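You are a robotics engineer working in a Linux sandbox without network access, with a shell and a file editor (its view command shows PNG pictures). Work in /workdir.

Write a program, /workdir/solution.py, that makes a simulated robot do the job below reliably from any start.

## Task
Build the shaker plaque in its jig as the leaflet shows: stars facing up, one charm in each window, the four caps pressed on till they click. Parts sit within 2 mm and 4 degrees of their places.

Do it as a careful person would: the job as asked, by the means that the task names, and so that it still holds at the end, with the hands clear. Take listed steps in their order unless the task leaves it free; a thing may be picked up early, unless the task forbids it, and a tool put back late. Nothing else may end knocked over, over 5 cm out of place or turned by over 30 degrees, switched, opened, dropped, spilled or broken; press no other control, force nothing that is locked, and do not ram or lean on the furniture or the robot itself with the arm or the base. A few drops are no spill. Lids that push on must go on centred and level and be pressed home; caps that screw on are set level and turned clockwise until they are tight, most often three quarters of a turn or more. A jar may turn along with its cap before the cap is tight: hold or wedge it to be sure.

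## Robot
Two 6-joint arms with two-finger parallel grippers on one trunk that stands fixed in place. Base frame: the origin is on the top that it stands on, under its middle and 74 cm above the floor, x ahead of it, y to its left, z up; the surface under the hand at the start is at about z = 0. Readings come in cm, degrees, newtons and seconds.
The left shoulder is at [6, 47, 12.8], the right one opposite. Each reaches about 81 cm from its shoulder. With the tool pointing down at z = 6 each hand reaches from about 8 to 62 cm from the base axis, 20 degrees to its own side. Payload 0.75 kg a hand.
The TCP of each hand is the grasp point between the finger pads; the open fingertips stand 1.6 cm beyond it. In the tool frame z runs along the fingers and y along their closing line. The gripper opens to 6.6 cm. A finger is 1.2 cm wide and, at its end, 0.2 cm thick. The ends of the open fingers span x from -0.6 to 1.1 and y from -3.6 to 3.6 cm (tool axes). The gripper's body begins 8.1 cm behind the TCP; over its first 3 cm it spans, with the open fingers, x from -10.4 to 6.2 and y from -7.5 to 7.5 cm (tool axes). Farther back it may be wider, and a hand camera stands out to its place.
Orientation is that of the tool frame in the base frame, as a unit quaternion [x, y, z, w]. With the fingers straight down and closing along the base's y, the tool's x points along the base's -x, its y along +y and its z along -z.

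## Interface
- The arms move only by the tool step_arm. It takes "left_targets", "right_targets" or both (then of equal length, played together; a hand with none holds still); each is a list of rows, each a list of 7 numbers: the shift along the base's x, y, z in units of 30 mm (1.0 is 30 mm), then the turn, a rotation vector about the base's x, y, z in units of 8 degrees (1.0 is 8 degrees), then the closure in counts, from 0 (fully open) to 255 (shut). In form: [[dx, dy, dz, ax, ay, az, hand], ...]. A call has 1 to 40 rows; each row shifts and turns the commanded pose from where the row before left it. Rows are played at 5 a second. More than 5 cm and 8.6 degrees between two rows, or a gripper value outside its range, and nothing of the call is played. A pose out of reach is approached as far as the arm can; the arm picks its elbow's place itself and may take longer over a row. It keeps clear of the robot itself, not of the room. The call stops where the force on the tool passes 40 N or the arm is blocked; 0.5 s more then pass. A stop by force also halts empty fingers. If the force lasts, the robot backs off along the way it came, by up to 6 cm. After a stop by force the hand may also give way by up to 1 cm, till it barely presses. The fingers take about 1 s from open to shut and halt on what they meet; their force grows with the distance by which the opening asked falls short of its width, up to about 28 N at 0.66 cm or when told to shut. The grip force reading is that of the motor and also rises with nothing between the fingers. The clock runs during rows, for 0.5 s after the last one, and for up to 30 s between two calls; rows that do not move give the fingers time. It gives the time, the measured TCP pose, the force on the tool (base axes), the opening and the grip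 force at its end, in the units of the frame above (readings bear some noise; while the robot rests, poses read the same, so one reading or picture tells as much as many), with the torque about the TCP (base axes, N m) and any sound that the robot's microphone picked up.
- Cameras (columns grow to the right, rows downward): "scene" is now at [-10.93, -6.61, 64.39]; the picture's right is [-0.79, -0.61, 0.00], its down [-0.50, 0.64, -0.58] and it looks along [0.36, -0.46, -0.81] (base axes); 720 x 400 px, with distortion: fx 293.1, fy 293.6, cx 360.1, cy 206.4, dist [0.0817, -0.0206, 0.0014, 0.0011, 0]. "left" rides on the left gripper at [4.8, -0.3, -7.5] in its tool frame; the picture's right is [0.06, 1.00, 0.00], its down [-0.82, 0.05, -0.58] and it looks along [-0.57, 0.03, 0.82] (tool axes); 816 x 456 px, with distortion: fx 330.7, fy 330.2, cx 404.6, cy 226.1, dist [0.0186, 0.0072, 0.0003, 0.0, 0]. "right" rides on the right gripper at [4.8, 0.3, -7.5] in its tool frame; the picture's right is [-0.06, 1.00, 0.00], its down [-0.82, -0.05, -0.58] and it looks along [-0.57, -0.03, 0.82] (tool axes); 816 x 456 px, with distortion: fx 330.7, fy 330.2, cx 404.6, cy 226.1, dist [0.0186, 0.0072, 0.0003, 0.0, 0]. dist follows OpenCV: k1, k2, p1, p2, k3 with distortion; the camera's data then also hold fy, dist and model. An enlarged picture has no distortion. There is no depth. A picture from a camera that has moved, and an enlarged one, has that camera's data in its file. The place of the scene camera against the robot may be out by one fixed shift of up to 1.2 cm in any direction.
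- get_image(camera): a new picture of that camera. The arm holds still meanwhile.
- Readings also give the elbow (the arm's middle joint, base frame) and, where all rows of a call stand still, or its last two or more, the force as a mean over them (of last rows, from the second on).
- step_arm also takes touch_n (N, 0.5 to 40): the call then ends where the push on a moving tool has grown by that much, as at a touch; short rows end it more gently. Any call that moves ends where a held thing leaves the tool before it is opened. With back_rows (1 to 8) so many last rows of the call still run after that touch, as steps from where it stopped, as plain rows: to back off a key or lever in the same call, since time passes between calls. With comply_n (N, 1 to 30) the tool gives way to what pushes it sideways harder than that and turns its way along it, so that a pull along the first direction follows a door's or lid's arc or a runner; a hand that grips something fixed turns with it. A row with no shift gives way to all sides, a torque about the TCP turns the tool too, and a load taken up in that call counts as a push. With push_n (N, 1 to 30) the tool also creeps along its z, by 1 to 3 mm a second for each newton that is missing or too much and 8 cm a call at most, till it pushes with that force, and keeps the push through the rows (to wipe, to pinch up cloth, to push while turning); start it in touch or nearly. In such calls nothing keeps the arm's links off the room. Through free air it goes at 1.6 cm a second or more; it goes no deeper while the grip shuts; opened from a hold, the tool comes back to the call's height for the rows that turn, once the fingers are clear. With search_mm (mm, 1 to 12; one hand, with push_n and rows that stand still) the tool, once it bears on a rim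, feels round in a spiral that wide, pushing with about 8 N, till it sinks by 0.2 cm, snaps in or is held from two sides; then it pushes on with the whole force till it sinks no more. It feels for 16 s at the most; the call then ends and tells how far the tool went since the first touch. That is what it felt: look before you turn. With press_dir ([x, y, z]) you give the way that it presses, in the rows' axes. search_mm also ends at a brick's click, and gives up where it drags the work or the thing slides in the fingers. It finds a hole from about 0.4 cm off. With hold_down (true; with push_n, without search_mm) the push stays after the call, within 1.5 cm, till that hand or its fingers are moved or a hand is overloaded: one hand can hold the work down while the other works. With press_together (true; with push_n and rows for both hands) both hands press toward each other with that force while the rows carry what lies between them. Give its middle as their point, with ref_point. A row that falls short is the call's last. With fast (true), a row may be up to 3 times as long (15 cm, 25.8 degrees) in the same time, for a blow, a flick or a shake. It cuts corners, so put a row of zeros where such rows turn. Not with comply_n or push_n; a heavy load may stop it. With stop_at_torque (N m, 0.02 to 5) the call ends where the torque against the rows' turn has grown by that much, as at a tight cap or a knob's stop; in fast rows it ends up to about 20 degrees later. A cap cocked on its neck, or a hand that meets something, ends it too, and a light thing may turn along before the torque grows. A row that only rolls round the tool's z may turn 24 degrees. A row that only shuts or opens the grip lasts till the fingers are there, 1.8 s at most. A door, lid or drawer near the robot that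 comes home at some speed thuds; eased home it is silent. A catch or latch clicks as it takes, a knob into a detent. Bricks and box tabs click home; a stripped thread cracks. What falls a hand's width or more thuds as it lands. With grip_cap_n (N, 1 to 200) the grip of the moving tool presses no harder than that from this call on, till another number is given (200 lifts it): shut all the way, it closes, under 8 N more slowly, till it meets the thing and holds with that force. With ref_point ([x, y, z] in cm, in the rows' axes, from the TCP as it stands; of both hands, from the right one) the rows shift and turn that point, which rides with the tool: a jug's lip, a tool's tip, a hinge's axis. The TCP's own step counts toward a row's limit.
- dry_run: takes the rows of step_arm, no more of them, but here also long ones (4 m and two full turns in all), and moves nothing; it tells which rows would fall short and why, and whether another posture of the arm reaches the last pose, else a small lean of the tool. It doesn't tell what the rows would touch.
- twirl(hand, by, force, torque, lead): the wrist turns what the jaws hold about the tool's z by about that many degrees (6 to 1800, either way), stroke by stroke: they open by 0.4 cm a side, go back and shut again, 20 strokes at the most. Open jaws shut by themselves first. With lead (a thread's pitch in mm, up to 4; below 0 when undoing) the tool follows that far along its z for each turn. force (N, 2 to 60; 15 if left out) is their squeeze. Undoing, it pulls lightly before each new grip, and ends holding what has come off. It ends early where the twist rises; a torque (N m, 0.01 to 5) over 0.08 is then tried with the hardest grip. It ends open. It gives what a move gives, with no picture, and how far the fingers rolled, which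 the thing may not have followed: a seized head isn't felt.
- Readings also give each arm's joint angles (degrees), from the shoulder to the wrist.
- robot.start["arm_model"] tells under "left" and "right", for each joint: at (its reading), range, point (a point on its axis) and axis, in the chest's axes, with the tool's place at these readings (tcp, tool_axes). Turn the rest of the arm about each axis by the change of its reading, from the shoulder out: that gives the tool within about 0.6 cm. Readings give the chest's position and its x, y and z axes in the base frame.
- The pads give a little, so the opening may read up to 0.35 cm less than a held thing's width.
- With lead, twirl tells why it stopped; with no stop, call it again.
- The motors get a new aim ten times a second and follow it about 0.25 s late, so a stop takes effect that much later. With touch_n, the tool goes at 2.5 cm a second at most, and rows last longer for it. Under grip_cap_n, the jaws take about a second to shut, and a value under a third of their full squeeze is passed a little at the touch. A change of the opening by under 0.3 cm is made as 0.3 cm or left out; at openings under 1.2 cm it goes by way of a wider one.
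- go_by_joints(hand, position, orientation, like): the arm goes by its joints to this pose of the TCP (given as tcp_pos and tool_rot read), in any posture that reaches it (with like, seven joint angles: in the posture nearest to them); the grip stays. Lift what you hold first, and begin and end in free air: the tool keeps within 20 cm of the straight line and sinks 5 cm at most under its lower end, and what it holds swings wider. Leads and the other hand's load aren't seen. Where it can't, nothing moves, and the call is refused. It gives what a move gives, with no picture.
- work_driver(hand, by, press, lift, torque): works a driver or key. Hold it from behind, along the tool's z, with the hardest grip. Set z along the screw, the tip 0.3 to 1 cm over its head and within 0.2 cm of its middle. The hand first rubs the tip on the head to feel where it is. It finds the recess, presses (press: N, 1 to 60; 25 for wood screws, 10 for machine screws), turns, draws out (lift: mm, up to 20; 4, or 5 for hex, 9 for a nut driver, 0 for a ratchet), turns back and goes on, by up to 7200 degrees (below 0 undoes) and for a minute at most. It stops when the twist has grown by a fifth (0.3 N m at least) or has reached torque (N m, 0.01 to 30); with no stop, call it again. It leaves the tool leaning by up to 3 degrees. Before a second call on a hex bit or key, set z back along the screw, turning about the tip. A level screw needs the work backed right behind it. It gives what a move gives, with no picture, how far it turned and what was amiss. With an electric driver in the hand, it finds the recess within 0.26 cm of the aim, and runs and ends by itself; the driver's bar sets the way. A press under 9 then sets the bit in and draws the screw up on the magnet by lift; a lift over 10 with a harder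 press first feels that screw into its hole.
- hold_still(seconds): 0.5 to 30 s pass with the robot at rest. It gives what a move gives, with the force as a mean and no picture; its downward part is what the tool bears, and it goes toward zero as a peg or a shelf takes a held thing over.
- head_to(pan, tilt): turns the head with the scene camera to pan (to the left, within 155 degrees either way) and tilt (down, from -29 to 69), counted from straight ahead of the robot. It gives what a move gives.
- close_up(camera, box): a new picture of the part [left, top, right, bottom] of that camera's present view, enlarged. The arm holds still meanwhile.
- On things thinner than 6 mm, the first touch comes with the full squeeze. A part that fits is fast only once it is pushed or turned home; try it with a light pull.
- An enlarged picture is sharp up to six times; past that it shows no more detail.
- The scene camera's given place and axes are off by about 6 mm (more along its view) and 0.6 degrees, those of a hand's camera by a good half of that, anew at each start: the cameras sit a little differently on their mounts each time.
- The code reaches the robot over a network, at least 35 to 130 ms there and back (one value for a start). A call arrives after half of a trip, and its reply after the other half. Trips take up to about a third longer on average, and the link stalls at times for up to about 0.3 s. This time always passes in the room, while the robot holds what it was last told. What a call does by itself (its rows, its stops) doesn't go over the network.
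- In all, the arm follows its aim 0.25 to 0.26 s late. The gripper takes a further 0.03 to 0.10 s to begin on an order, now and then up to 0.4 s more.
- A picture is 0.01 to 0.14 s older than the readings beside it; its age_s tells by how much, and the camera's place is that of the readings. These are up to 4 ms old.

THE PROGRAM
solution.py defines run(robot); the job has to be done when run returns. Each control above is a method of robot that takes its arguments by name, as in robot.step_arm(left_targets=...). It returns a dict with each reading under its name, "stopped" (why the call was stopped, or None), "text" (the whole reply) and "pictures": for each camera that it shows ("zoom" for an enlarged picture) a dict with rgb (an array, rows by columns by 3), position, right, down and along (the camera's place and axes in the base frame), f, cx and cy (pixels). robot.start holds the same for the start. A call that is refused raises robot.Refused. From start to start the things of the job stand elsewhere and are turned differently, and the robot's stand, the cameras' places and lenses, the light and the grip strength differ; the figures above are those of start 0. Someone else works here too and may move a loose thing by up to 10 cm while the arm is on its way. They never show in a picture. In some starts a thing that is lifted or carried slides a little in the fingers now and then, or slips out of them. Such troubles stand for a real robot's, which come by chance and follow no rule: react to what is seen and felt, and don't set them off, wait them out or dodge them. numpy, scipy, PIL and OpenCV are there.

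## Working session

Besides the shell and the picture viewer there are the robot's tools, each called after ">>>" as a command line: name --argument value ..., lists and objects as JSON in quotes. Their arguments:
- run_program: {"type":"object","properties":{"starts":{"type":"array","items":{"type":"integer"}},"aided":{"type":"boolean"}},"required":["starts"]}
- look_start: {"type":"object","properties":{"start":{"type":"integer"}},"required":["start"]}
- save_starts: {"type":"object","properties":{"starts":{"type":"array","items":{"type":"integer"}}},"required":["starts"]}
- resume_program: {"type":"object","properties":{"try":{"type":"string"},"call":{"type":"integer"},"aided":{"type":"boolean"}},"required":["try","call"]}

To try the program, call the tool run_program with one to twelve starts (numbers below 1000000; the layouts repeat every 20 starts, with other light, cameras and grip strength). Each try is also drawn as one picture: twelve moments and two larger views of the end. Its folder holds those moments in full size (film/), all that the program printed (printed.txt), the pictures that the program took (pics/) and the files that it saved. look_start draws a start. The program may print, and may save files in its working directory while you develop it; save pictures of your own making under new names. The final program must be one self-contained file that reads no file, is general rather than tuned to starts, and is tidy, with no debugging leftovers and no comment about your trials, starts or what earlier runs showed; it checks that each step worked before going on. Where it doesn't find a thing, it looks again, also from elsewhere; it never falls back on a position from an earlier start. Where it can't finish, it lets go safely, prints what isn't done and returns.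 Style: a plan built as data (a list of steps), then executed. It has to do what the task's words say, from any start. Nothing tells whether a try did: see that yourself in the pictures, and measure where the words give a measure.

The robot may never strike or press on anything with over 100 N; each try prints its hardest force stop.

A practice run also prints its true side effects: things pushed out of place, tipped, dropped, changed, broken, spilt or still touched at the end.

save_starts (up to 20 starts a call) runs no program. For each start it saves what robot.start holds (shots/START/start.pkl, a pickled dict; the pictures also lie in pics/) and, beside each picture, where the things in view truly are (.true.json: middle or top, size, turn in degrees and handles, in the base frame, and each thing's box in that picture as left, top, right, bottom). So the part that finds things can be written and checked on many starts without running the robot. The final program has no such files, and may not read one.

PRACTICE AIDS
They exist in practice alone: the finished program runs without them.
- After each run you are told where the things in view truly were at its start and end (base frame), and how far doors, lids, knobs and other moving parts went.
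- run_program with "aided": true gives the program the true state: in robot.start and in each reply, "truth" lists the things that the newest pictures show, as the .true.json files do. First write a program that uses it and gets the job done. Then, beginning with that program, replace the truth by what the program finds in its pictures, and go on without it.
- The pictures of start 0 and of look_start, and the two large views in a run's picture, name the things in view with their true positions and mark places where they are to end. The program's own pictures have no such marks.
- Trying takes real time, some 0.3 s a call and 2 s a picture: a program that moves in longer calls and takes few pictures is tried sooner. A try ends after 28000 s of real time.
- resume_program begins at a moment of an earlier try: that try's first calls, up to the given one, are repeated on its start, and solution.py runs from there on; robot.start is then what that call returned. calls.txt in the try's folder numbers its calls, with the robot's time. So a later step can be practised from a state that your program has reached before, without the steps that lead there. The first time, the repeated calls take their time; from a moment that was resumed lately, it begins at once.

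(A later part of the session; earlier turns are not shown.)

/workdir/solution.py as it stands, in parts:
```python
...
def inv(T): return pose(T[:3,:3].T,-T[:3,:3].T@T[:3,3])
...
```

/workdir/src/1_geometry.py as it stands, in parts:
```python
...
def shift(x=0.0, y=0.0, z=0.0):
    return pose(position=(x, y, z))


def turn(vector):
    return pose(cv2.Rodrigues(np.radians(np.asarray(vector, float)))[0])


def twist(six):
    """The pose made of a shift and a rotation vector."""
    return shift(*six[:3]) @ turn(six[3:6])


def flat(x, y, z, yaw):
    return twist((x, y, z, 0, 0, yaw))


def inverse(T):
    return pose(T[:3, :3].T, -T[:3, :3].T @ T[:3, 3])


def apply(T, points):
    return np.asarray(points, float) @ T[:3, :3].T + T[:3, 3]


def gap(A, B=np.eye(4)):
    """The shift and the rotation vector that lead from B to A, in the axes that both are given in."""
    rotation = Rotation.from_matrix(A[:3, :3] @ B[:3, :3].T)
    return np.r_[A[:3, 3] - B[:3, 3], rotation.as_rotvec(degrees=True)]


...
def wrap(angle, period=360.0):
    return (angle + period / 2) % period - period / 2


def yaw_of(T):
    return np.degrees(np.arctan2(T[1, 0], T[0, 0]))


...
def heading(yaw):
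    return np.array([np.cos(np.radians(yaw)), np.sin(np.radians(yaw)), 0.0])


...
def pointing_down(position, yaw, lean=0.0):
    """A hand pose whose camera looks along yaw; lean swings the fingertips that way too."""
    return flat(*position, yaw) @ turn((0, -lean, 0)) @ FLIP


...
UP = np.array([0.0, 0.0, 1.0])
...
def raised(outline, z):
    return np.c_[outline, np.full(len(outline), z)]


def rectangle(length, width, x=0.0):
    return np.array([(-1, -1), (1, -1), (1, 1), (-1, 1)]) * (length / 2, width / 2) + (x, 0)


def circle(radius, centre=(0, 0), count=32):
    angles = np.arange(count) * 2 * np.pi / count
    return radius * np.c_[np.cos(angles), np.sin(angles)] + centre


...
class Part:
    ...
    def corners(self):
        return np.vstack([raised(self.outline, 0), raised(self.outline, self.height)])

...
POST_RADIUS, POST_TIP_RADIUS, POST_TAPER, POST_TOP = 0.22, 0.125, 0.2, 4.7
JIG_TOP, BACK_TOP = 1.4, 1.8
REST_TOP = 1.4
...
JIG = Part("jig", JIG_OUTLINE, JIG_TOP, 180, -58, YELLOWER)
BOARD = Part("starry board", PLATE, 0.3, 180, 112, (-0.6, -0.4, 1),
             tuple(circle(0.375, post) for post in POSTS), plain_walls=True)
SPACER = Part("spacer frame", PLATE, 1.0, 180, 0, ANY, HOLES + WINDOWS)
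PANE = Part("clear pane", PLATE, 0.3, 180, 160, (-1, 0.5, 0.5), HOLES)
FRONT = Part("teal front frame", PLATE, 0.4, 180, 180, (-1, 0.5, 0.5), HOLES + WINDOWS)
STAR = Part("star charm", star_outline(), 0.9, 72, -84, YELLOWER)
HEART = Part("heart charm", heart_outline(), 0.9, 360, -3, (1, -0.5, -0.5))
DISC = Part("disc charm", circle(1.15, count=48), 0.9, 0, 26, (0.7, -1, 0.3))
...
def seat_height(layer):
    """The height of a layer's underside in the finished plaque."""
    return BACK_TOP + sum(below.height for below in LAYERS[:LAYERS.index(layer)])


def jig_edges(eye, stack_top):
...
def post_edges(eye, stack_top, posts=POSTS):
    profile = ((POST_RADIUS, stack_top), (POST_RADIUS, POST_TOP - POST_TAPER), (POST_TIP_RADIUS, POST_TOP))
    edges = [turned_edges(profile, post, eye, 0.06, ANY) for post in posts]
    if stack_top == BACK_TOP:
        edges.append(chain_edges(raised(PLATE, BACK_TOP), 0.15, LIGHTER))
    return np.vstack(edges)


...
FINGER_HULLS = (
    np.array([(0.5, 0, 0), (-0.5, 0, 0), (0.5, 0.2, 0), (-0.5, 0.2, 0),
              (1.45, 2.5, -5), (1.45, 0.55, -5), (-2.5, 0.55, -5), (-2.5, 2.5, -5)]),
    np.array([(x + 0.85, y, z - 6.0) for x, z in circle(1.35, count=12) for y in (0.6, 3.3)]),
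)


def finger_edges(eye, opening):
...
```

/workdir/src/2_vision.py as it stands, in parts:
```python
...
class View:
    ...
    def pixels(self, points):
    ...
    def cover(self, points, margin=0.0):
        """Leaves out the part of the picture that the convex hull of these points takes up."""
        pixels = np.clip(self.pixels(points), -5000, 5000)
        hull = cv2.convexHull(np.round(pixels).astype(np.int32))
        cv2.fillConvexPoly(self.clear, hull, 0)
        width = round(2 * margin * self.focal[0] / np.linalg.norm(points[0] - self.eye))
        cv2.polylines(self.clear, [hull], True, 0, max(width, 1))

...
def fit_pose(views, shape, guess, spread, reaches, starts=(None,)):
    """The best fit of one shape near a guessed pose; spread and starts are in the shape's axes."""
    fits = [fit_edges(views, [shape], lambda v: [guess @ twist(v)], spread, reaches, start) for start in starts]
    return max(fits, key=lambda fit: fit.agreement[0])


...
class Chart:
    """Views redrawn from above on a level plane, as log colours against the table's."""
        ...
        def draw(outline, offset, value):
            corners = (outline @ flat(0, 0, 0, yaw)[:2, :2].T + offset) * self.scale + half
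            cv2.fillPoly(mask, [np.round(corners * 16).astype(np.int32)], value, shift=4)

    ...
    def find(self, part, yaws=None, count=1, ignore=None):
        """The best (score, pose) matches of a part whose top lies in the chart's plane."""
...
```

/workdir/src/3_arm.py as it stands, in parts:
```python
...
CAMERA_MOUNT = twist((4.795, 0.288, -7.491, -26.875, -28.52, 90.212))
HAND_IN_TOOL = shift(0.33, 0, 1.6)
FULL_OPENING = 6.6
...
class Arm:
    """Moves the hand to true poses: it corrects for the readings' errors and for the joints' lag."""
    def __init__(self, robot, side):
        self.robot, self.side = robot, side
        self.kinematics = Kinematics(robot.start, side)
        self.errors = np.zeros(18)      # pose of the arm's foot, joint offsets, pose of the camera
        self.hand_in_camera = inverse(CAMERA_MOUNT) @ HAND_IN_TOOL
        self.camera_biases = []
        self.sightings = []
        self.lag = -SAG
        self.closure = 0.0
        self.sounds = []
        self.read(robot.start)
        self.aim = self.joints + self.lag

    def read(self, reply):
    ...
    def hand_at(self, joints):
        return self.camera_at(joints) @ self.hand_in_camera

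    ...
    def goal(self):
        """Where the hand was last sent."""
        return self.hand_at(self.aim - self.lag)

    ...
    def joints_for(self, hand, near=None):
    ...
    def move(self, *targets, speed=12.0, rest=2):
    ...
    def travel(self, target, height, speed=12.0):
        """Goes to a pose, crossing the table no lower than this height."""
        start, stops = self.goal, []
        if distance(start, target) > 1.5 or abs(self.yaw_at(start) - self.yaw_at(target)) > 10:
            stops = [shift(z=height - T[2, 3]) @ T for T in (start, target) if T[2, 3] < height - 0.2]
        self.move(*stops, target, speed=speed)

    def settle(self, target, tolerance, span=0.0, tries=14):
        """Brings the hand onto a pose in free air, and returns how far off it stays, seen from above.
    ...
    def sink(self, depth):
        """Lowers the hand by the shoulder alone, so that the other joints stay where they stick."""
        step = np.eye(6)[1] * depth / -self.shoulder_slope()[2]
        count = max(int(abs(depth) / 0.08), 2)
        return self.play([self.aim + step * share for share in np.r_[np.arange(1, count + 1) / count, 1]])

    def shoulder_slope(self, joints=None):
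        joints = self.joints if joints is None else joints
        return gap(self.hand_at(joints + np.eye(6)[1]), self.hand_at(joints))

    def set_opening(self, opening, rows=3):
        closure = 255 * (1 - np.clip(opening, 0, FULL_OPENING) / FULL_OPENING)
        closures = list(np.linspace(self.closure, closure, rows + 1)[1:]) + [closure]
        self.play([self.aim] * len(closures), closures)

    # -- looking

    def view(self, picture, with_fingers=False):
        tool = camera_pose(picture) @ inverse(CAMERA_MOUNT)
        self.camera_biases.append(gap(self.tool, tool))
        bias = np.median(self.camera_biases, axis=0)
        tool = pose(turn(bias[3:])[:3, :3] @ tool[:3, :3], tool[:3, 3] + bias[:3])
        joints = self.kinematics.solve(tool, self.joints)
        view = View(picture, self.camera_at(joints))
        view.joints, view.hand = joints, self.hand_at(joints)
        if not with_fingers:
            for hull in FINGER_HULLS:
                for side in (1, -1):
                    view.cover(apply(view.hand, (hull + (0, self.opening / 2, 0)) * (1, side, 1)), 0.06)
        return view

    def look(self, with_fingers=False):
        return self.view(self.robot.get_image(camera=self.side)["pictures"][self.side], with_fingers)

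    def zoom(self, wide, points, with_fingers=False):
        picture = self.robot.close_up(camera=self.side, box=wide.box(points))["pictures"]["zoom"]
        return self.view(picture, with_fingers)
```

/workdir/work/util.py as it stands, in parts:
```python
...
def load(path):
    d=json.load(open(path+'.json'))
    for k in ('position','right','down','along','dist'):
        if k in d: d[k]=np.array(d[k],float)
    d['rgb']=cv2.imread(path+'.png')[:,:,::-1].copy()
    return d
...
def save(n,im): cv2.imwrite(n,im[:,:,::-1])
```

View /workdir/start0/pics/000_scene.png

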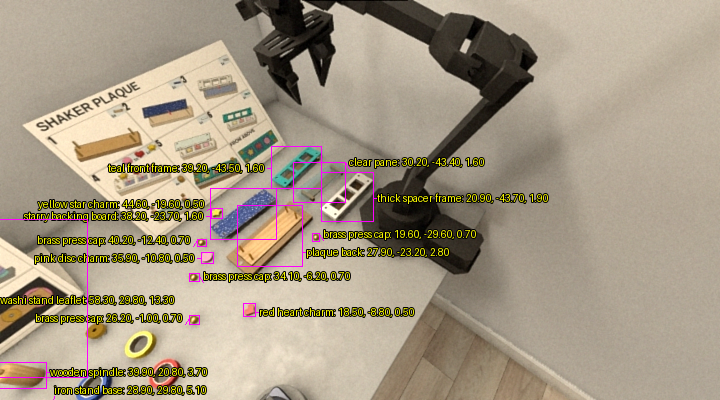

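```bash
cd /workdir && ls runs/005_start0/pics runs/004_start0/pics runs/007_start17/pics; cat runs/005_start0/calls.txt | head -60; cat shots/0/pics/*scene.true.json | head -c 3500
```

```text
runs/004_start0/pics:
000_left.json
000_left.png
000_right.json
000_right.png
000_scene.json
000_scene.png
002_right.json
002_right.png
004_right.json
004_right.png
007_right.json
007_right.png
009_right.json
009_right.png
011_right.json
011_right.png
014_right.json
014_right.png
016_right.json
016_right.png
020_right.json
020_right.png
022_right.json
022_right.png
025_right.json
025_right.png
027_right.json
027_right.png
029_right.json
029_right.png
033_right.json
033_right.png
036_right.json
036_right.png
040_right.json
040_right.png
043_right.json
043_right.png
047_right.json
047_right.png
050_right.json
050_right.png
054_right.json
054_right.png
057_right.json
057_right.png
061_right.json
061_right.png
064_right.json
064_right.png
068_right.json
068_right.png
071_right.json
071_right.png
074_right.json
074_right.png
076_right.json
076_right.png
079_right.json
079_right.png
081_right.json
081_right.png
084_right.json
084_right.png
086_right.json
086_right.png

runs/005_start0/pics:
000_left.json
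000_left.png
000_right.json
000_right.png
000_scene.json
000_scene.png
005_right.json
005_right.png
009_right.json
009_right.png
012_right.json
012_right.png
016_right.json
016_right.png
019_right.json
019_right.png
027_scene.json
027_scene.png
028_zoom.json
028_zoom.png
030_zoom.json
030_zoom.png
033_zoom.json
033_zoom.png
038_right.json
038_right.png
039_zoom.json
039_zoom.png
044_right.json
044_right.png
045_zoom.json
045_zoom.png
050_right.json
050_right.png
051_zoom.json
051_zoom.png
056_right.json
056_right.png
057_zoom.json
057_zoom.png
062_right.json
062_right.png
063_zoom.json
063_zoom.png

runs/007_start17/pics:
000_left.json
000_left.png
000_right.json
000_right.png
000_scene.json
000_scene.png
002_scene.json
002_scene.png
003_zoom.json
003_zoom.png
004_zoom.json
004_zoom.png
005_zoom.json
005_zoom.png
006_zoom.json
006_zoom.png
1 3.2 s step_arm
2 6.6 s step_arm
3 8.8 s step_arm
4 8.9 s get_image
5 11.3 s step_arm
6 13.7 s step_arm
7 13.9 s get_image
8 16.3 s step_arm
9 18.7 s step_arm
10 18.8 s get_image
11 21.2 s step_arm
12 23.6 s step_arm
13 23.7 s get_image
14 26.1 s step_arm
15 26.2 s get_image
16 28.8 s step_arm
17 31.5 s step_arm
18 33.9 s step_arm
19 37.3 s step_arm
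20 38.7 s head_to
21 38.8 s get_image
22 38.9 s close_up
23 41.5 s step_arm
24 41.6 s close_up
25 45.9 s step_arm
26 46.0 s close_up
27 49.0 s step_arm
28 51.0 s step_arm
29 52.4 s step_arm
30 52.5 s get_image
31 52.6 s close_up
32 54.0 s step_arm
33 55.8 s step_arm
34 57.2 s step_arm
35 57.3 s get_image
36 57.4 s close_up
37 58.8 s step_arm
38 60.8 s step_arm
39 62.2 s step_arm
40 62.3 s get_image
41 62.4 s close_up
42 63.8 s step_arm
43 67.2 s step_arm
44 68.6 s step_arm
45 68.7 s get_image
46 68.8 s close_up
47 70.2 s step_arm
48 75.8 s step_arm
49 77.3 s step_arm
50 77.4 s get_image
51 77.5 s close_up
{"time_s": 0.0, "things": [{"name": "starry backing board", "centre": [38.2, -23.7, 1.6], "size": [16.0, 5.0, 0.3], "yaw": -93.0, "tilt": 0, "foot_top_z": [1.4, 1.7], "box": [210, 188, 276, 239]}, {"name": "thick spacer frame", "centre": [20.9, -43.7, 1.9], "size": [16.0, 5.0, 1.0], "yaw": -90.0, "tilt": 0, "foot_top_z": [1.4, 2.4], "box": [321, 172, 373, 221]}, {"name": "clear pane", "centre": [30.2, -43.4, 1.6], "size": [16.0, 5.0, 0.3], "yaw": -95.0, "tilt": 0, "foot_top_z": [1.4, 1.7], "box": [293, 162, 345, 202]}, {"name": "teal front frame", "centre": [39.2, -43.5, 1.6], "size": [16.0, 5.0, 0.4], "yaw": -86.0, "tilt": 0, "foot_top_z": [1.4, 1.8], "box": [271, 146, 321, 188]}, {"name": "yellow star charm", "centre": [44.6, -19.6, 0.5], "size": [2.4, 2.3, 0.9], "yaw": -59.0, "tilt": 0, "foot_top_z": [0.0, 0.9], "box": [211, 208, 222, 218]}, {"name": "red heart charm", "centre": [18.5, -8.8, 0.5], "size": [2.3, 2.1, 0.9], "yaw": -78.0, "tilt": 0, "foot_top_z": [0.0, 0.9], "box": [243, 303, 255, 316]}, {"name": "pink disc charm", "centre": [35.9, -10.8, 0.5], "size": [2.3, 2.3, 0.9], "yaw": 73.0, "tilt": 0, "foot_top_z": [0.0, 0.9], "box": [201, 252, 213, 263]}, {"name":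 "brass press cap", "centre": [40.2, -12.4, 0.7], "size": [1.4, 1.4, 1.3], "yaw": -60.0, "tilt": 0, "foot_top_z": [0.0, 1.3], "box": [197, 239, 206, 246]}, {"name": "brass press cap", "centre": [19.6, -29.6, 0.7], "size": [1.4, 1.4, 1.3], "yaw": 78.0, "tilt": 0, "foot_top_z": [0.0, 1.3], "box": [312, 233, 319, 241]}, {"name": "brass press cap", "centre": [34.1, -6.2, 0.7], "size": [1.4, 1.4, 1.3], "yaw": 103.0, "tilt": 0, "foot_top_z": [0.0, 1.3], "box": [189, 273, 199, 281]}, {"name": "brass press cap", "centre": [26.2, -1.0, 0.7], "size": [1.4, 1.4, 1.3], "yaw": 68.0, "tilt": 0, "foot_top_z": [0.0, 1.3], "box": [189, 315, 199, 324]}, {"name": "keeper bar", "centre": [38.9, 49.8, 0.5], "size": [13.0, 2.8, 1.0], "yaw": -90.0, "tilt": 0, "foot_top_z": [0.0, 1.0]}, {"name": "washi stand leaflet", "centre": [58.3, 29.8, 13.3], "size": [42.0, 19.3, 26.5], "yaw": -90.0, "tilt": 0, "foot_top_z": [0.0, 26.5], "box": [-28, 219, 87, 377]}, {"name": "iron stand base", "centre": [28.9, 29.8, 5.1], "size": [16.0, 7.0, 10.2], "yaw": -90.0, "tilt": 0, "foot_top_z": [0.0, 10.2], "box": [30, 415, 50, 422]}, {"name": "wooden spindle", "centre": [39.9, 20.8, 3.7], "size": [2.8, 2.8, 7.3], "yaw": 90.0, "tilt": 0, "foot_top_z": [0.0, 7.3], "box": [-7, 362, 46, 388]}, {"name": "plaque back", "centre": [27.9, -23.2, 2.8], "size": [16.0, 5.0, 3.9], "yaw": -90.0, "tilt": 0, "foot_top_z": [0.8, 4.7], "box": [237, 205, 302, 266]}]}
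```

```bash
cd /workdir && cat > work/lib.py <<'EOF'
"""Loads the src files into one namespace, with overlay helpers."""
import sys, glob, json, pickle, os
sys.path.insert(0,'/workdir/work')
_src=''.join(open(f).read()+'\n' for f in sorted(glob.glob('/workdir/src/[0-9]_*.py')))
exec(compile(_src,'sol','exec'))
exec(open('/workdir/work/draw.py').read())
from util import load, save
class FakeRobot:
    def __init__(s,start): s.start=start
def start_of(n): return pickle.load(open(f'/workdir/shots/{n%20}/start.pkl','rb'))
EOF
cat > work/draw.py <<'EOF'
def overlay(view, items, k=1, masks=True):
    im=np.clip(view.image,0,255).astype(np.uint8).copy()
    if masks:
        cs,_=cv2.findContours((1-view.clear).astype(np.uint8),cv2.RETR_LIST,cv2.CHAIN_APPROX_NONE)
        cv2.drawContours(im,cs,-1,(0,120,255),1)
    if k!=1: im=cv2.resize(im,None,fx=k,fy=k,interpolation=cv2.INTER_CUBIC)
    cols=[(255,0,0),(0,200,0),(255,0,255),(0,0,255),(255,128,0)]
    for i,(shape,T) in enumerate(items):
        e=shape(apply(inverse(T),view.eye)); px=(view.pixels(apply(T,e[:,:3]))+0.5)*k-0.5
        for p in px:
            if np.abs(p).max()<5000: cv2.circle(im,(int(p[0]*16),int(p[1]*16)),12,cols[i%5],-1,cv2.LINE_AA,4)
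    return im
def sheet(ims,cols):
    h=max(i.shape[0] for i in ims); w=max(i.shape[1] for i in ims)
    ims=[np.pad(i,((0,h-i.shape[0]),(0,w-i.shape[1]),(0,0))) for i in ims]
    while len(ims)%cols: ims.append(np.zeros_like(ims[0]))
    return np.vstack([np.hstack(ims[i:i+cols]) for i in range(0,len(ims),cols)])
EOF
cat > work/t1.py <<'EOF'
from lib import *
st=start_of(0)
arm=Arm(FakeRobot(st),'right')
L=pickle.load(open('/workdir/runs/005_start0/log.pkl','rb'))
print(type(L),len(L), type(L[0]), [ (x[0] if isinstance(x,tuple) else x.keys()) for x in L][:40])
EOF
cd work && python t1.py
```

```text
<class 'list'> 19 <class 'dict'> [dict_keys(['tag', 'r', 'pic']), dict_keys(['tag', 'r', 'pic']), dict_keys(['tag', 'r', 'pic']), dict_keys(['tag', 'r', 'pic']), dict_keys(['tag', 'r', 'pic']), dict_keys(['tag', 'r', 'pic']), dict_keys(['tag', 'r', 'pic']), dict_keys(['tag', 'r', 'pic']), dict_keys(['tag', 'r', 'pic']), dict_keys(['tag', 'r', 'pic']), dict_keys(['tag', 'r', 'pic']), dict_keys(['tag', 'r', 'pic']), dict_keys(['tag', 'r', 'pic']), dict_keys(['tag', 'r', 'pic']), dict_keys(['tag', 'r', 'pic']), dict_keys(['tag', 'r', 'pic']), dict_keys(['tag', 'r', 'pic']), dict_keys(['tag', 'r', 'pic']), dict_keys(['tag', 'r', 'pic'])]
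```

```bash
cd /workdir/work && cat > t1.py <<'EOF'
from lib import *
import time
L=pickle.load(open('/workdir/runs/005_start0/log.pkl','rb'))
st=start_of(0)
arm=Arm(FakeRobot(st),'right')
print([x['tag'] for x in L])
ims=[]
for x in L:
    if x['tag'] in ('g0','g80','g160','g230','g255','cap'):
        arm.read(x['r'])
        v=arm.view(x['pic'])
        ims.append(overlay(v,[(lambda e:finger_edges(e,arm.opening),v.hand)]))
        print(x['tag'],arm.opening,arm.camera_biases[-1].round(3))
save('a.png',sheet(ims,2))
EOF
python t1.py
```

```text
['g0', 'g80', 'g160', 'g230', 'g255', 's', 'f0', 'f1', 'f2', 'heart', 'heartz', 'cap', 'capz', 'disc', 'discz', 'star', 'starz', 'post', 'postz']
g0 6.6 [-0.075 -0.076 -0.046 -0.006  0.077 -0.069]
g80 4.5 [-0.033 -0.049 -0.067 -0.111 -0.    -0.007]
g160 2.5 [-0.031 -0.047 -0.066 -0.092 -0.019 -0.081]
g230 0.6 [-0.029 -0.055 -0.074 -0.077  0.125 -0.072]
g255 0.0 [-0.028 -0.053 -0.073 -0.064  0.113 -0.066]
cap 6.6 [-0.051 -0.074 -0.047  0.     0.082 -0.106]
```

View /workdir/work/a.png

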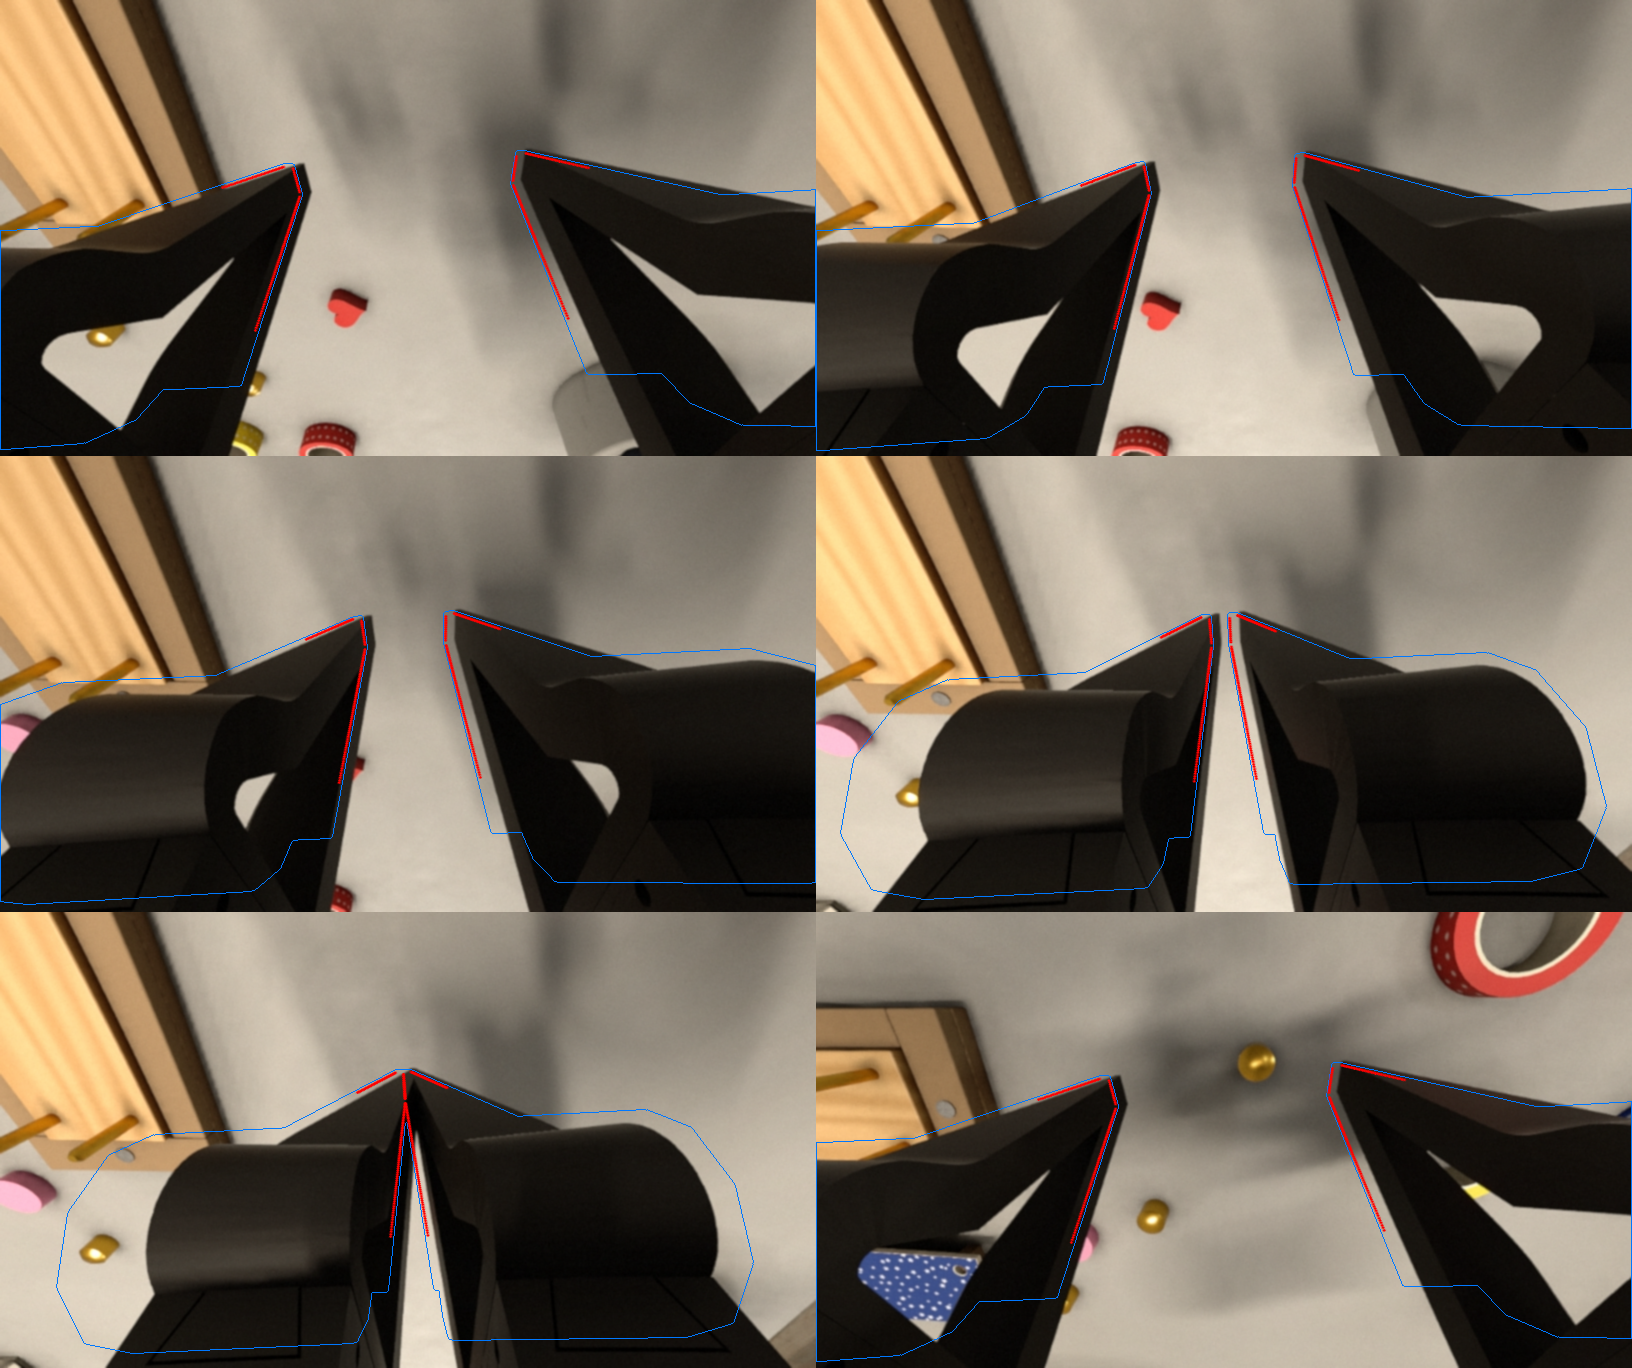

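```bash
cd /workdir/work && cat > t1.py <<'EOF'
from lib import *
import time
np.set_printoptions(precision=3,suppress=True,linewidth=150)
L=pickle.load(open('/workdir/runs/005_start0/log.pkl','rb'))
st=start_of(0)
arm=Arm(FakeRobot(st),'right')
ims=[]
C={'g0':0,'g80':80,'g160':160,'g230':230}
for x in L:
    if x['tag'] in ('g0','g80','g160','g230','cap','heart','disc','star','post'):
        arm.read(x['r']); op=6.6*(1-C.get(x['tag'],0)/255)
        v=arm.view(x['pic'],True)
        t=time.time()
        sh=lambda e:finger_edges(e,op)
        f=fit_pose([v],sh,v.hand,[.2,.2,.2,.3,.3,.3],(0.6,0.4,0.2,0.1,0.06))
        print(x['tag'],f.values,f.agreement,np.sqrt(np.diag(np.linalg.inv(f.information))),round(time.time()-t,2))
        if x['tag'] in ('g0','g160'): ims.append(overlay(v,[(sh,f.poses[0])],3)[350:1100,600:1900])
save('a.png',sheet(ims,1))
# all starts
for n in range(20):
    st=start_of(n); arm=Arm(FakeRobot(st),'right'); v=arm.view(st['pictures']['right'],True)
    sh=lambda e:finger_edges(e,6.6)
    f=fit_pose([v],sh,v.hand,[.2,.2,.2,.3,.3,.3],(0.6,0.4,0.2,0.1,0.06))
    print(n,f.values,f.agreement)
EOF
python t1.py
```

```text
g0 [-0.008  0.292  0.186 -0.066 -0.05  -0.389] [1.] [0.01  0.007 0.02  0.186 0.23  0.147] 0.02
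g80 [-0.054  0.3    0.251  0.     0.053 -0.078] [0.853] [0.012 0.008 0.029 0.19  0.252 0.231] 0.01
g160 [ 0.029  0.297  0.073  0.008  0.083 -0.114] [0.987] [0.018 0.007 0.048 0.199 0.273 0.25 ] 0.01
g230 [ 0.015  0.268  0.015 -0.178  0.038  0.06 ] [0.5] [0.073 0.01  0.181 0.221 0.284 0.278] 0.01
heart [-0.007  0.298  0.188 -0.057 -0.02  -0.368] [1.] [0.01  0.007 0.019 0.191 0.232 0.144] 0.01
cap [-0.008  0.295  0.188 -0.06  -0.063 -0.38 ] [1.] [0.01  0.007 0.02  0.186 0.229 0.145] 0.01
disc [-0.006  0.3    0.197 -0.049 -0.008 -0.311] [0.929] [0.01  0.008 0.021 0.192 0.237 0.156] 0.01
star [-0.015  0.301  0.18  -0.002 -0.088 -0.221] [0.874] [0.011 0.009 0.026 0.195 0.236 0.2  ] 0.01
post [-0.008  0.3    0.189 -0.077 -0.017 -0.327] [0.903] [0.01  0.008 0.023 0.199 0.238 0.158] 0.01
0 [-0.008  0.297  0.184 -0.074 -0.035 -0.361] [0.992]
1 [-0.164 -0.005  0.141  0.041 -0.105 -0.06 ] [1.]
2 [ 0.093 -0.005 -0.389 -0.183 -0.098 -0.098] [1.]
3 [ 0.14  -0.13   0.132  0.091 -0.025 -0.049] [0.647]
4 [-0.151 -0.026 -0.167  0.18  -0.205 -0.181] [1.]
5 [ 0.215  0.107  0.095 -0.187 -0.121  0.173] [0.571]
6 [-0.103 -0.104  0.28  -0.102 -0.111 -0.104] [1.]
7 [-0.012 -0.372  0.054 -0.054 -0.1   -0.33 ] [1.]
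8 [-0.    -0.394 -0.068  0.195 -0.04  -0.433] [0.987]
9 [-0.052 -0.279 -0.446  0.083 -0.068 -0.207] [1.]
10 [ 0.084 -0.161 -0.224 -0.002 -0.117 -0.269] [1.]
11 [ 0.18  -0.065 -0.147 -0.007 -0.109 -0.174] [1.]
12 [ 0.377  0.034 -0.171 -0.085 -0.151 -0.012] [0.655]
13 [ 0.029 -0.001 -0.005  0.124 -0.064 -0.067] [0.357]
14 [-0.184  0.102 -0.261 -0.145 -0.009 -0.26 ] [0.979]
15 [ 0.266 -0.173  0.02   0.046 -0.071  0.071] [0.996]
16 [-0.064 -0.232  0.308 -0.216 -0.011  0.037] [0.971]
17 [-0.056  0.275  0.208 -0.349 -0.061  0.066] [0.992]
18 [-0.267  0.099  0.277  0.076 -0.031 -0.327] [0.987]
19 [-0.322  0.02   0.369 -0.139 -0.11   0.068] [0.975]
```

View /workdir/work/a.png

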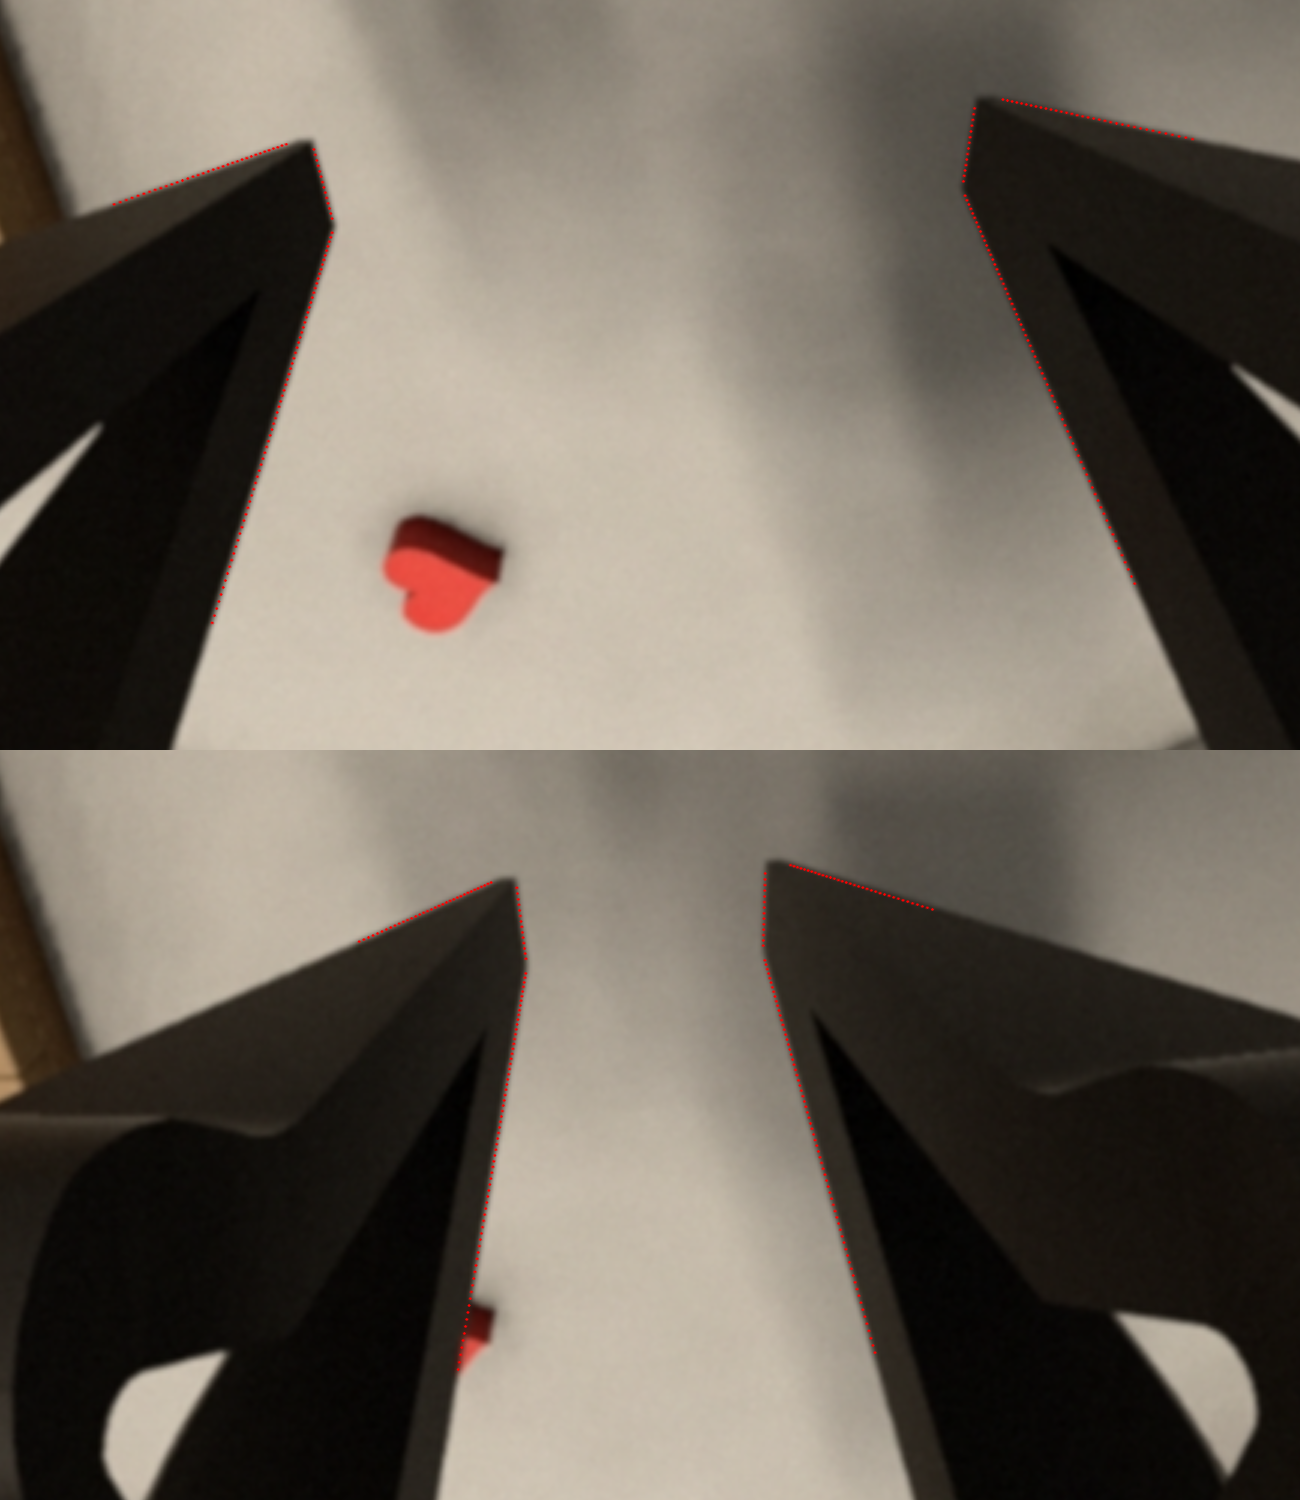

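```bash
cd /workdir && python - <<'EOF'
import re
p='src/1_geometry.py'; s=open(p).read()
s=s.replace("""    np.array([(x + 0.85, y, z - 6.0) for x, z in circle(1.35, count=12) for y in (0.6, 3.3)]),
)""","""    np.array([(x + 0.85, y, z - 6.0) for x, z in circle(1.35, count=12) for y in (0.6, 3.3)]),
    np.array([(-2.46, 0.55, -5), (-3.33, 0.8, -7.2), (-3.33, 6, -7.2), (1, 3.6, -7), (1, 0.8, -7)]),
)""")
open(p,'w').write(s)
p='src/3_arm.py'; s=open(p).read()
s=s.replace("""    def shoulder_slope(self, joints=None):
        joints = self.joints if joints is None else joints
        return gap(self.hand_at(joints + np.eye(6)[1]), self.hand_at(joints))
""","""    def shoulder_slope(self, joints=None):
        joints = self.joints if joints is None else joints
        return gap(self.hand_at(joints + np.eye(6)[1]), self.hand_at(joints))

    def over(self, target, height):
        \"\"\"The pose from which sinking by this height leads onto the target.\"\"\"
        joints = self.joints_for(target)
        return self.hand_at(joints + np.eye(6)[1] * height / self.shoulder_slope(joints)[2])

    def sink_to(self, z):
        for _ in range(3):
            depth = self.hand[2, 3] - z
            if depth < 0.06 or self.sink(depth):
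                break
""")
s=s.replace("""        self.camera_biases = []
""","""        self.finger_match = 0.0
        self.camera_biases = []
""")
s=s.replace("""    def view(self, picture, with_fingers=False):""","""    def find_fingers(self, view):
        \"\"\"Learns where the fully open fingers are in front of the camera, if this view is the best so far.\"\"\"
        fit = fit_pose([view], lambda eye: finger_edges(eye, FULL_OPENING),
                       view.pose @ inverse(CAMERA_MOUNT) @ HAND_IN_TOOL, [0.2] * 3 + [0.3] * 3,
                       (0.6, 0.4, 0.2, 0.1, 0.06))
        if fit.agreement[0] > self.finger_match:
            self.finger_match, self.hand_in_camera = fit.agreement[0], inverse(view.pose) @ fit.poses[0]

    def view(self, picture, find_fingers=False):""")
s=s.replace("""        view.joints, view.hand = joints, self.hand_at(joints)
        if not with_fingers:
            for hull in FINGER_HULLS:
                for side in (1, -1):
                    view.cover(apply(view.hand, (hull + (0, self.opening / 2, 0)) * (1, side, 1)), 0.06)
        return view

    def look(self, with_fingers=False):
        return self.view(self.robot.get_image(camera=self.side)["pictures"][self.side], with_fingers)

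    def zoom(self, wide, points, with_fingers=False):
        picture = self.robot.close_up(camera=self.side, box=wide.box(points))["pictures"]["zoom"]
        return self.view(picture, with_fingers)
""","""        if find_fingers:
            self.find_fingers(view)
        view.joints, view.hand = joints, self.hand_at(joints)
        for hull in FINGER_HULLS:
            for side in (1, -1):
                view.cover(apply(view.hand, (hull + (0, self.opening / 2, 0)) * (1, side, 1)), 0.08)
        return view

    def look(self, find_fingers=False):
        return self.view(self.robot.get_image(camera=self.side)["pictures"][self.side], find_fingers)

    def zoom(self, wide, points):
        return self.view(self.robot.close_up(camera=self.side, box=wide.box(points))["pictures"]["zoom"])
""")
open(p,'w').write(s)
EOF
cat > src/4_job.py <<'EOF'
# ---------------------------------------------------------------- the job

TRAVEL_HEIGHT = 8.0
CALIBRATION_POSES = (   # where the fingertips are from the jig's middle; the hand's yaw and lean
    ((0, -7, 15), 90, 0), ((0, -6, 8), 90, 0), ((-7, -3, 10), 45, 0), ((-8, 0, 9), 0, 0),
    ((-5, 4, 10), -45, 8), ((0, 7, 9), -80, 0), ((-9, 0, 14), 0, 15), ((3, -6, 10), 130, 0),
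)


class Job:
    def __init__(self, robot):
        self.robot = robot
        self.arm = Arm(robot, "right")
        self.jig = None
        self.back = None
        self.places = {}
        self.stack_top = BACK_TOP

    def clear_left_arm(self):
        left = Arm(self.robot, "left")
        if left.hand[1, 3] < 30:
            left.move(pointing_down((30, 42, 24), 0), speed=15)

    def jig_shapes(self):
        return [lambda eye: jig_edges(eye, self.stack_top), lambda eye: post_edges(eye, self.stack_top)]

    def fit_jig(self, views, guess, spread, reaches):
        def place(values):
            jig = guess @ twist(values[:6])
            return [jig, jig @ flat(values[6], values[7], 0, values[8])]

        return fit_edges(views, self.jig_shapes(), place, np.r_[spread, 0.05, 0.05, 0.3], reaches)

    def calibrate(self):
        arm = self.arm
        for index, (offset, yaw, lean) in enumerate(CALIBRATION_POSES):
            arm.travel(pointing_down(self.jig[:3, 3] + offset, yaw, lean), TRAVEL_HEIGHT)
            view = arm.look(find_fingers=True)
            middle = self.jig[:2, 3]
            chart = Chart([view], middle - 16, middle + 16, JIG_TOP, 5)
            _, guess = chart.find(JIG, yaw_of(self.jig) + np.arange(-10, 11, 2))[0]
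            fit = self.fit_jig([view], guess, (0.7, 0.7, 0.7, 3, 3, 3), (1.2, 0.8, 0.5, 0.3, 0.15, 0.1))
            note("calib", index, fit.agreement, gap(fit.poses[0], self.jig), fit.values[6:], arm.finger_match)
            if fit.agreement[0] > 0.5:
                doubt = np.linalg.inv(fit.information)[:6, :6]
                arm.calibrate(view.joints, fit.poses[0], self.jig, np.linalg.inv(doubt))
        note("errors", arm.errors)

    def look_at_posts(self):
        arm = self.arm
        arm.travel(pointing_down(self.jig[:3, 3] + (0, -5, 7), 90), TRAVEL_HEIGHT)
        wide = arm.look()
        ends = [apply(self.jig, raised(rectangle(5, 9, x), 3)) for x in (-8, 8)]
        views = [wide] + [arm.zoom(wide, end) for end in ends]
        fit = self.fit_jig(views, self.jig, (0.1, 0.1, 0.1, 0.2, 0.2, 0.3), (0.3, 0.15, 0.08, 0.05))
        note("posts", fit.agreement, fit.values)
        self.back = fit.poses[1]

    def measure(self, part, guess, hand):
        arm = self.arm
        arm.travel(hand, TRAVEL_HEIGHT)
        wide = arm.look()
        reach = part.radius + 3
        chart = Chart([wide], guess[:2, 3] - reach, guess[:2, 3] + reach, guess[2, 3] + part.height,
                      6 if part.is_layer else 16)
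        score, guess = chart.find(part)[0]
        spread = (0.3, 0.3, 0.15, 0.3, 0.3, 4)
        fit = fit_pose([wide], part.edges, guess, spread, (0.5, 0.3, 0.15, 0.08))
        if not part.is_layer:
            zoom = arm.zoom(wide, apply(fit.poses[0], part.corners() * 1.4))
            fit = fit_pose([zoom], part.edges, guess, spread, (0.15, 0.08, 0.04), (fit.values,))
        note("measure", part.name, score, fit.agreement, fit.values, fit.poses[0][:3, 3], yaw_of(fit.poses[0]))
        return fit.poses[0]

    def grip(self, hand, opening, clearance, span=0.0):
        arm = self.arm
        arm.set_opening(opening)
        over = arm.over(hand, clearance)
        arm.move(shift(z=1) @ over, speed=8, rest=0)
        off = arm.settle(over, 0.1, span)
        arm.sink_to(hand[2, 3])
        note("at grip", off, gap(arm.hand, hand))
        arm.set_opening(0, 6)
        note("shut", arm.opening, arm.squeeze, gap(arm.hand, hand))

    def in_hand(self, part, expected):
        arm = self.arm
        wide = arm.look()
        guess = wide.hand @ expected
        if part.is_layer:
            spread = (0.3, 0.2, 0.15, 1.5, 2, 1.5)
            far = 6 * np.sign(-expected[0, 0])
            views = [wide, arm.zoom(wide, apply(guess, raised(rectangle(6, 6.5, far), 0)))]
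        else:
            spread = (0.15, 0.15, 0.1, 3, 3, 6)
            views = [arm.zoom(wide, apply(guess, part.corners() * 1.5))]
        fit = fit_pose(views, part.edges, guess, spread, (0.4, 0.25, 0.15, 0.08, 0.04))
        note("in hand", part.name, fit.agreement, fit.values, np.sqrt(np.diag(np.linalg.inv(fit.information))))
        return inverse(wide.hand) @ fit.poses[0]

    def lay(self, layer):
        arm = self.arm
        self.look_at_posts()
        guess = self.places[layer]
        yaw = 90 + wrap(yaw_of(guess) - 90, 180)
        found = self.measure(layer, guess, pointing_down(guess[:3, 3] - 4 * heading(yaw) + 6 * UP, yaw))
        yaw = 90 + wrap(yaw_of(found) - 90, 180)
        found = flat(*found[:3, 3], yaw)
        depth = 0.35 if layer is SPACER else -0.25
        hand = pointing_down(found[:3, 3] + depth * UP, yaw)
        arm.move(shift(z=4) @ hand)
        self.grip(hand, FULL_OPENING, 0.6, 3)
        held = inverse(arm.hand) @ found
        arm.move(shift(z=POST_TOP + 1.5 - found[2, 3]) @ arm.goal, speed=6)
        back = self.back @ turn((0, 0, 180 * (abs(wrap(yaw_of(self.back) - yaw)) > 90)))
        arm.travel(back @ shift(z=POST_TOP + 1.2) @ inverse(held), POST_TOP + 1.5)
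        held = self.in_hand(layer, held)
        entry = back @ shift(z=POST_TOP - 0.1) @ inverse(held)
        off = arm.settle(arm.over(entry, 0.45), 0.06, 7)
        arm.sink_to(entry[2, 3] - 0.2)
        note("entered", off, gap(arm.hand, entry), arm.force)
        self.in_hand(layer, held)
        drop = max(0.1 - depth, 0.15)
        arm.move(shift(z=seat_height(layer) + drop - POST_TOP + 0.1) @ entry, speed=2.5)
        note("down", gap(arm.hand @ held, back @ shift(z=seat_height(layer))), arm.force)
        self.in_hand(layer, held)
        arm.set_opening(FULL_OPENING)
        arm.move(shift(z=TRAVEL_HEIGHT - arm.goal[2, 3]) @ arm.goal, speed=8)
        self.stack_top = seat_height(layer) + layer.height


PLAN = [
    (Job.clear_left_arm,),
    (Job.calibrate,),
    (Job.lay, BOARD),
    (Job.lay, SPACER),
]


def run(robot):
    job = Job(robot)
    for step, *arguments in PLAN:
        step(job, *arguments)
EOF
cat > work/dev.py <<'EOF'


# ================================================================ development trailer
import pickle as _pickle, os as _os, time as _time, traceback as _tb
np.set_printoptions(precision=2, suppress=True, linewidth=200)
_LOG, _NOTES, _STATE = [], open("notes.txt", "w"), {"pic": 0, "t": 0}
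def note(*a):
    print(len(_LOG), f"{_STATE['t']:.0f}s", *[f"{x:.2f}" if isinstance(x, float) else x for x in a], file=_NOTES, flush=True)
def _pack(r):
    r = dict(r)
    if r.get("pictures"):
        r["pictures"] = {k: dict(p, rgb=cv2.imencode(".png", np.asarray(p["rgb"]), [cv2.IMWRITE_PNG_COMPRESSION, 1])[1]) for k, p in r["pictures"].items()}
    return r
class _Spy:
    def __init__(s, robot):
        s._r, s.start, s.Refused = robot, robot.start, robot.Refused
        s._f = open("log.pkl", "wb"); _pickle.dump(("start", {}, _pack(robot.start)), s._f)
    def __getattr__(s, name):
        def call(**k):
            r = getattr(s._r, name)(**k)
            _LOG.append(name); _pickle.dump((name, k, _pack(r)), s._f); s._f.flush()
            _STATE["t"] = r.get("time_s", _STATE["t"])
            if r.get("truth"): _STATE["truth"] = r["truth"]
            if r.get("stopped"): note("STOPPED", r["stopped"])
            for key in r:
                if "sound" in key or "hear" in key: note("SOUND", key, r[key])
            return r
        return call
_run = run
def run(robot):
    try:
        _run(_Spy(robot))
    except Exception:
        note(_tb.format_exc()); raise
EOF
cat > work/aid.py <<'EOF'

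def _aid(job):
    names = {"starry backing board": BOARD, "thick spacer frame": SPACER, "clear pane": PANE, "teal front frame": FRONT,
             "yellow star charm": STAR, "red heart charm": HEART, "pink disc charm": DISC}
    job.caps = []
    for t in _STATE["start_truth"]:
        x, y, z = t["centre"]
        if t["name"] in names:
            p = names[t["name"]]; job.places[p] = flat(x, y, REST_TOP if p.is_layer else 0, t["yaw"])
        if t["name"] == "plaque back": job.jig = flat(x, y, 0, t["yaw"])
        if t["name"] == "brass press cap": job.caps.append(flat(x, y, 0, 0))
PLAN.insert(0, (_aid,))
_run2 = run
def run(robot):
    tr = robot.start["truth"]; _STATE["start_truth"] = tr["things"] if isinstance(tr, dict) else tr
    _run2(robot)
EOF
cat > build.sh <<'EOF'
#!/bin/bash
# usage: build.sh [trailers...]
cd /workdir
python - "$@" <<'PY'
import sys,glob
s='\n\n'.join(open(f).read().rstrip('\n')+'\n' for f in sorted(glob.glob('src/[0-9]_*.py')))
for t in sys.argv[1:]: s+=open('work/'+t+'.py').read()
open('solution.py','w').write(s); compile(s,'s','exec'); print(len(s.splitlines()),'lines')
PY
EOF
chmod +x build.sh; ./build.sh dev aid
cat >> work/lib.py <<'EOF'
np.set_printoptions(precision=2,suppress=True,linewidth=200)
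def note(*a):
    if VERBOSE[0]: print(CUR[0],*[f"{x:.2f}" if isinstance(x,float) else x for x in a])
VERBOSE=[True]; CUR=[0]
def unpack(r):
    r=dict(r)
    if r.get('pictures'): r['pictures']={k:dict(p,rgb=cv2.imdecode(p['rgb'],1)) for k,p in r['pictures'].items()}
    return r
def read_log(run):
    f=open(glob.glob(f'/workdir/runs/{run}*/log.pkl')[0],'rb'); L=[]
    while True:
        try: L.append(pickle.load(f))
        except EOFError: return L
class End(BaseException): pass
class Replay:
    """Gives back the recorded replies; skips or repeats moves so as to stay in step with the pictures."""
    class Refused(Exception): pass
    def __init__(s,run,stop=10**9): s.L=read_log(run); s.start=unpack(s.L[0][2]); s.i=0; s.stop=stop; s.last=s.start
    def __getattr__(s,name):
        def call(**k):
            pic=name in('get_image','close_up')
            j=s.i+1
            if pic:
                while j<len(s.L) and s.L[j][0]!=name: j+=1
            elif j<len(s.L) and s.L[j][0] in('get_image','close_up'): return s.last
            if j>=len(s.L) or j>s.stop: raise End
            s.i=CUR[0]=j; r=unpack(s.L[j][2])
            if not pic: s.last=r
            return r
        return call
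FITS=[]
_fe=fit_edges
def fit_edges(views,shapes,place,spread,reaches,start=None):
    f=_fe(views,shapes,place,spread,reaches,start)
    if KEEP[0](CUR[0]):
        frozen=[[ (lambda e,E=sh(apply(inverse(T),v.eye)):E) for sh,T in zip(shapes,f.poses)] for v in views]
        FITS.append((CUR[0],views,frozen,f))
    return f
KEEP=[lambda i:False]
def show(name='a.png',cols=2,last=True,k=1):
    F=FITS
    if last: F=list({(f[0],len(f[2][0]),len(f[2][0][0](0))//60):f for f in FITS}.values())
    ims=[]
    for i,views,fr,f in F:
        for v,sh in zip(views,fr):
            im=overlay(v,list(zip(sh,f.poses)),k); cv2.putText(im,f'{i} {f.agreement}',(5,20),0,0.7,(255,255,0),2); ims.append(im)
    save('/workdir/work/'+name,sheet(ims,cols)); print(len(ims),'views')
def replay(run_,stop=10**9,keep=None,aid=False):
    if keep: KEEP[0]=lambda i:i in keep
    r=Replay(run_,stop)
    if aid:
        globals()['_STATE']={}; exec(open('/workdir/work/aid.py').read(),globals())
    try: run(r)
    except End: pass
    return r
EOF
```

```text
979 lines
```

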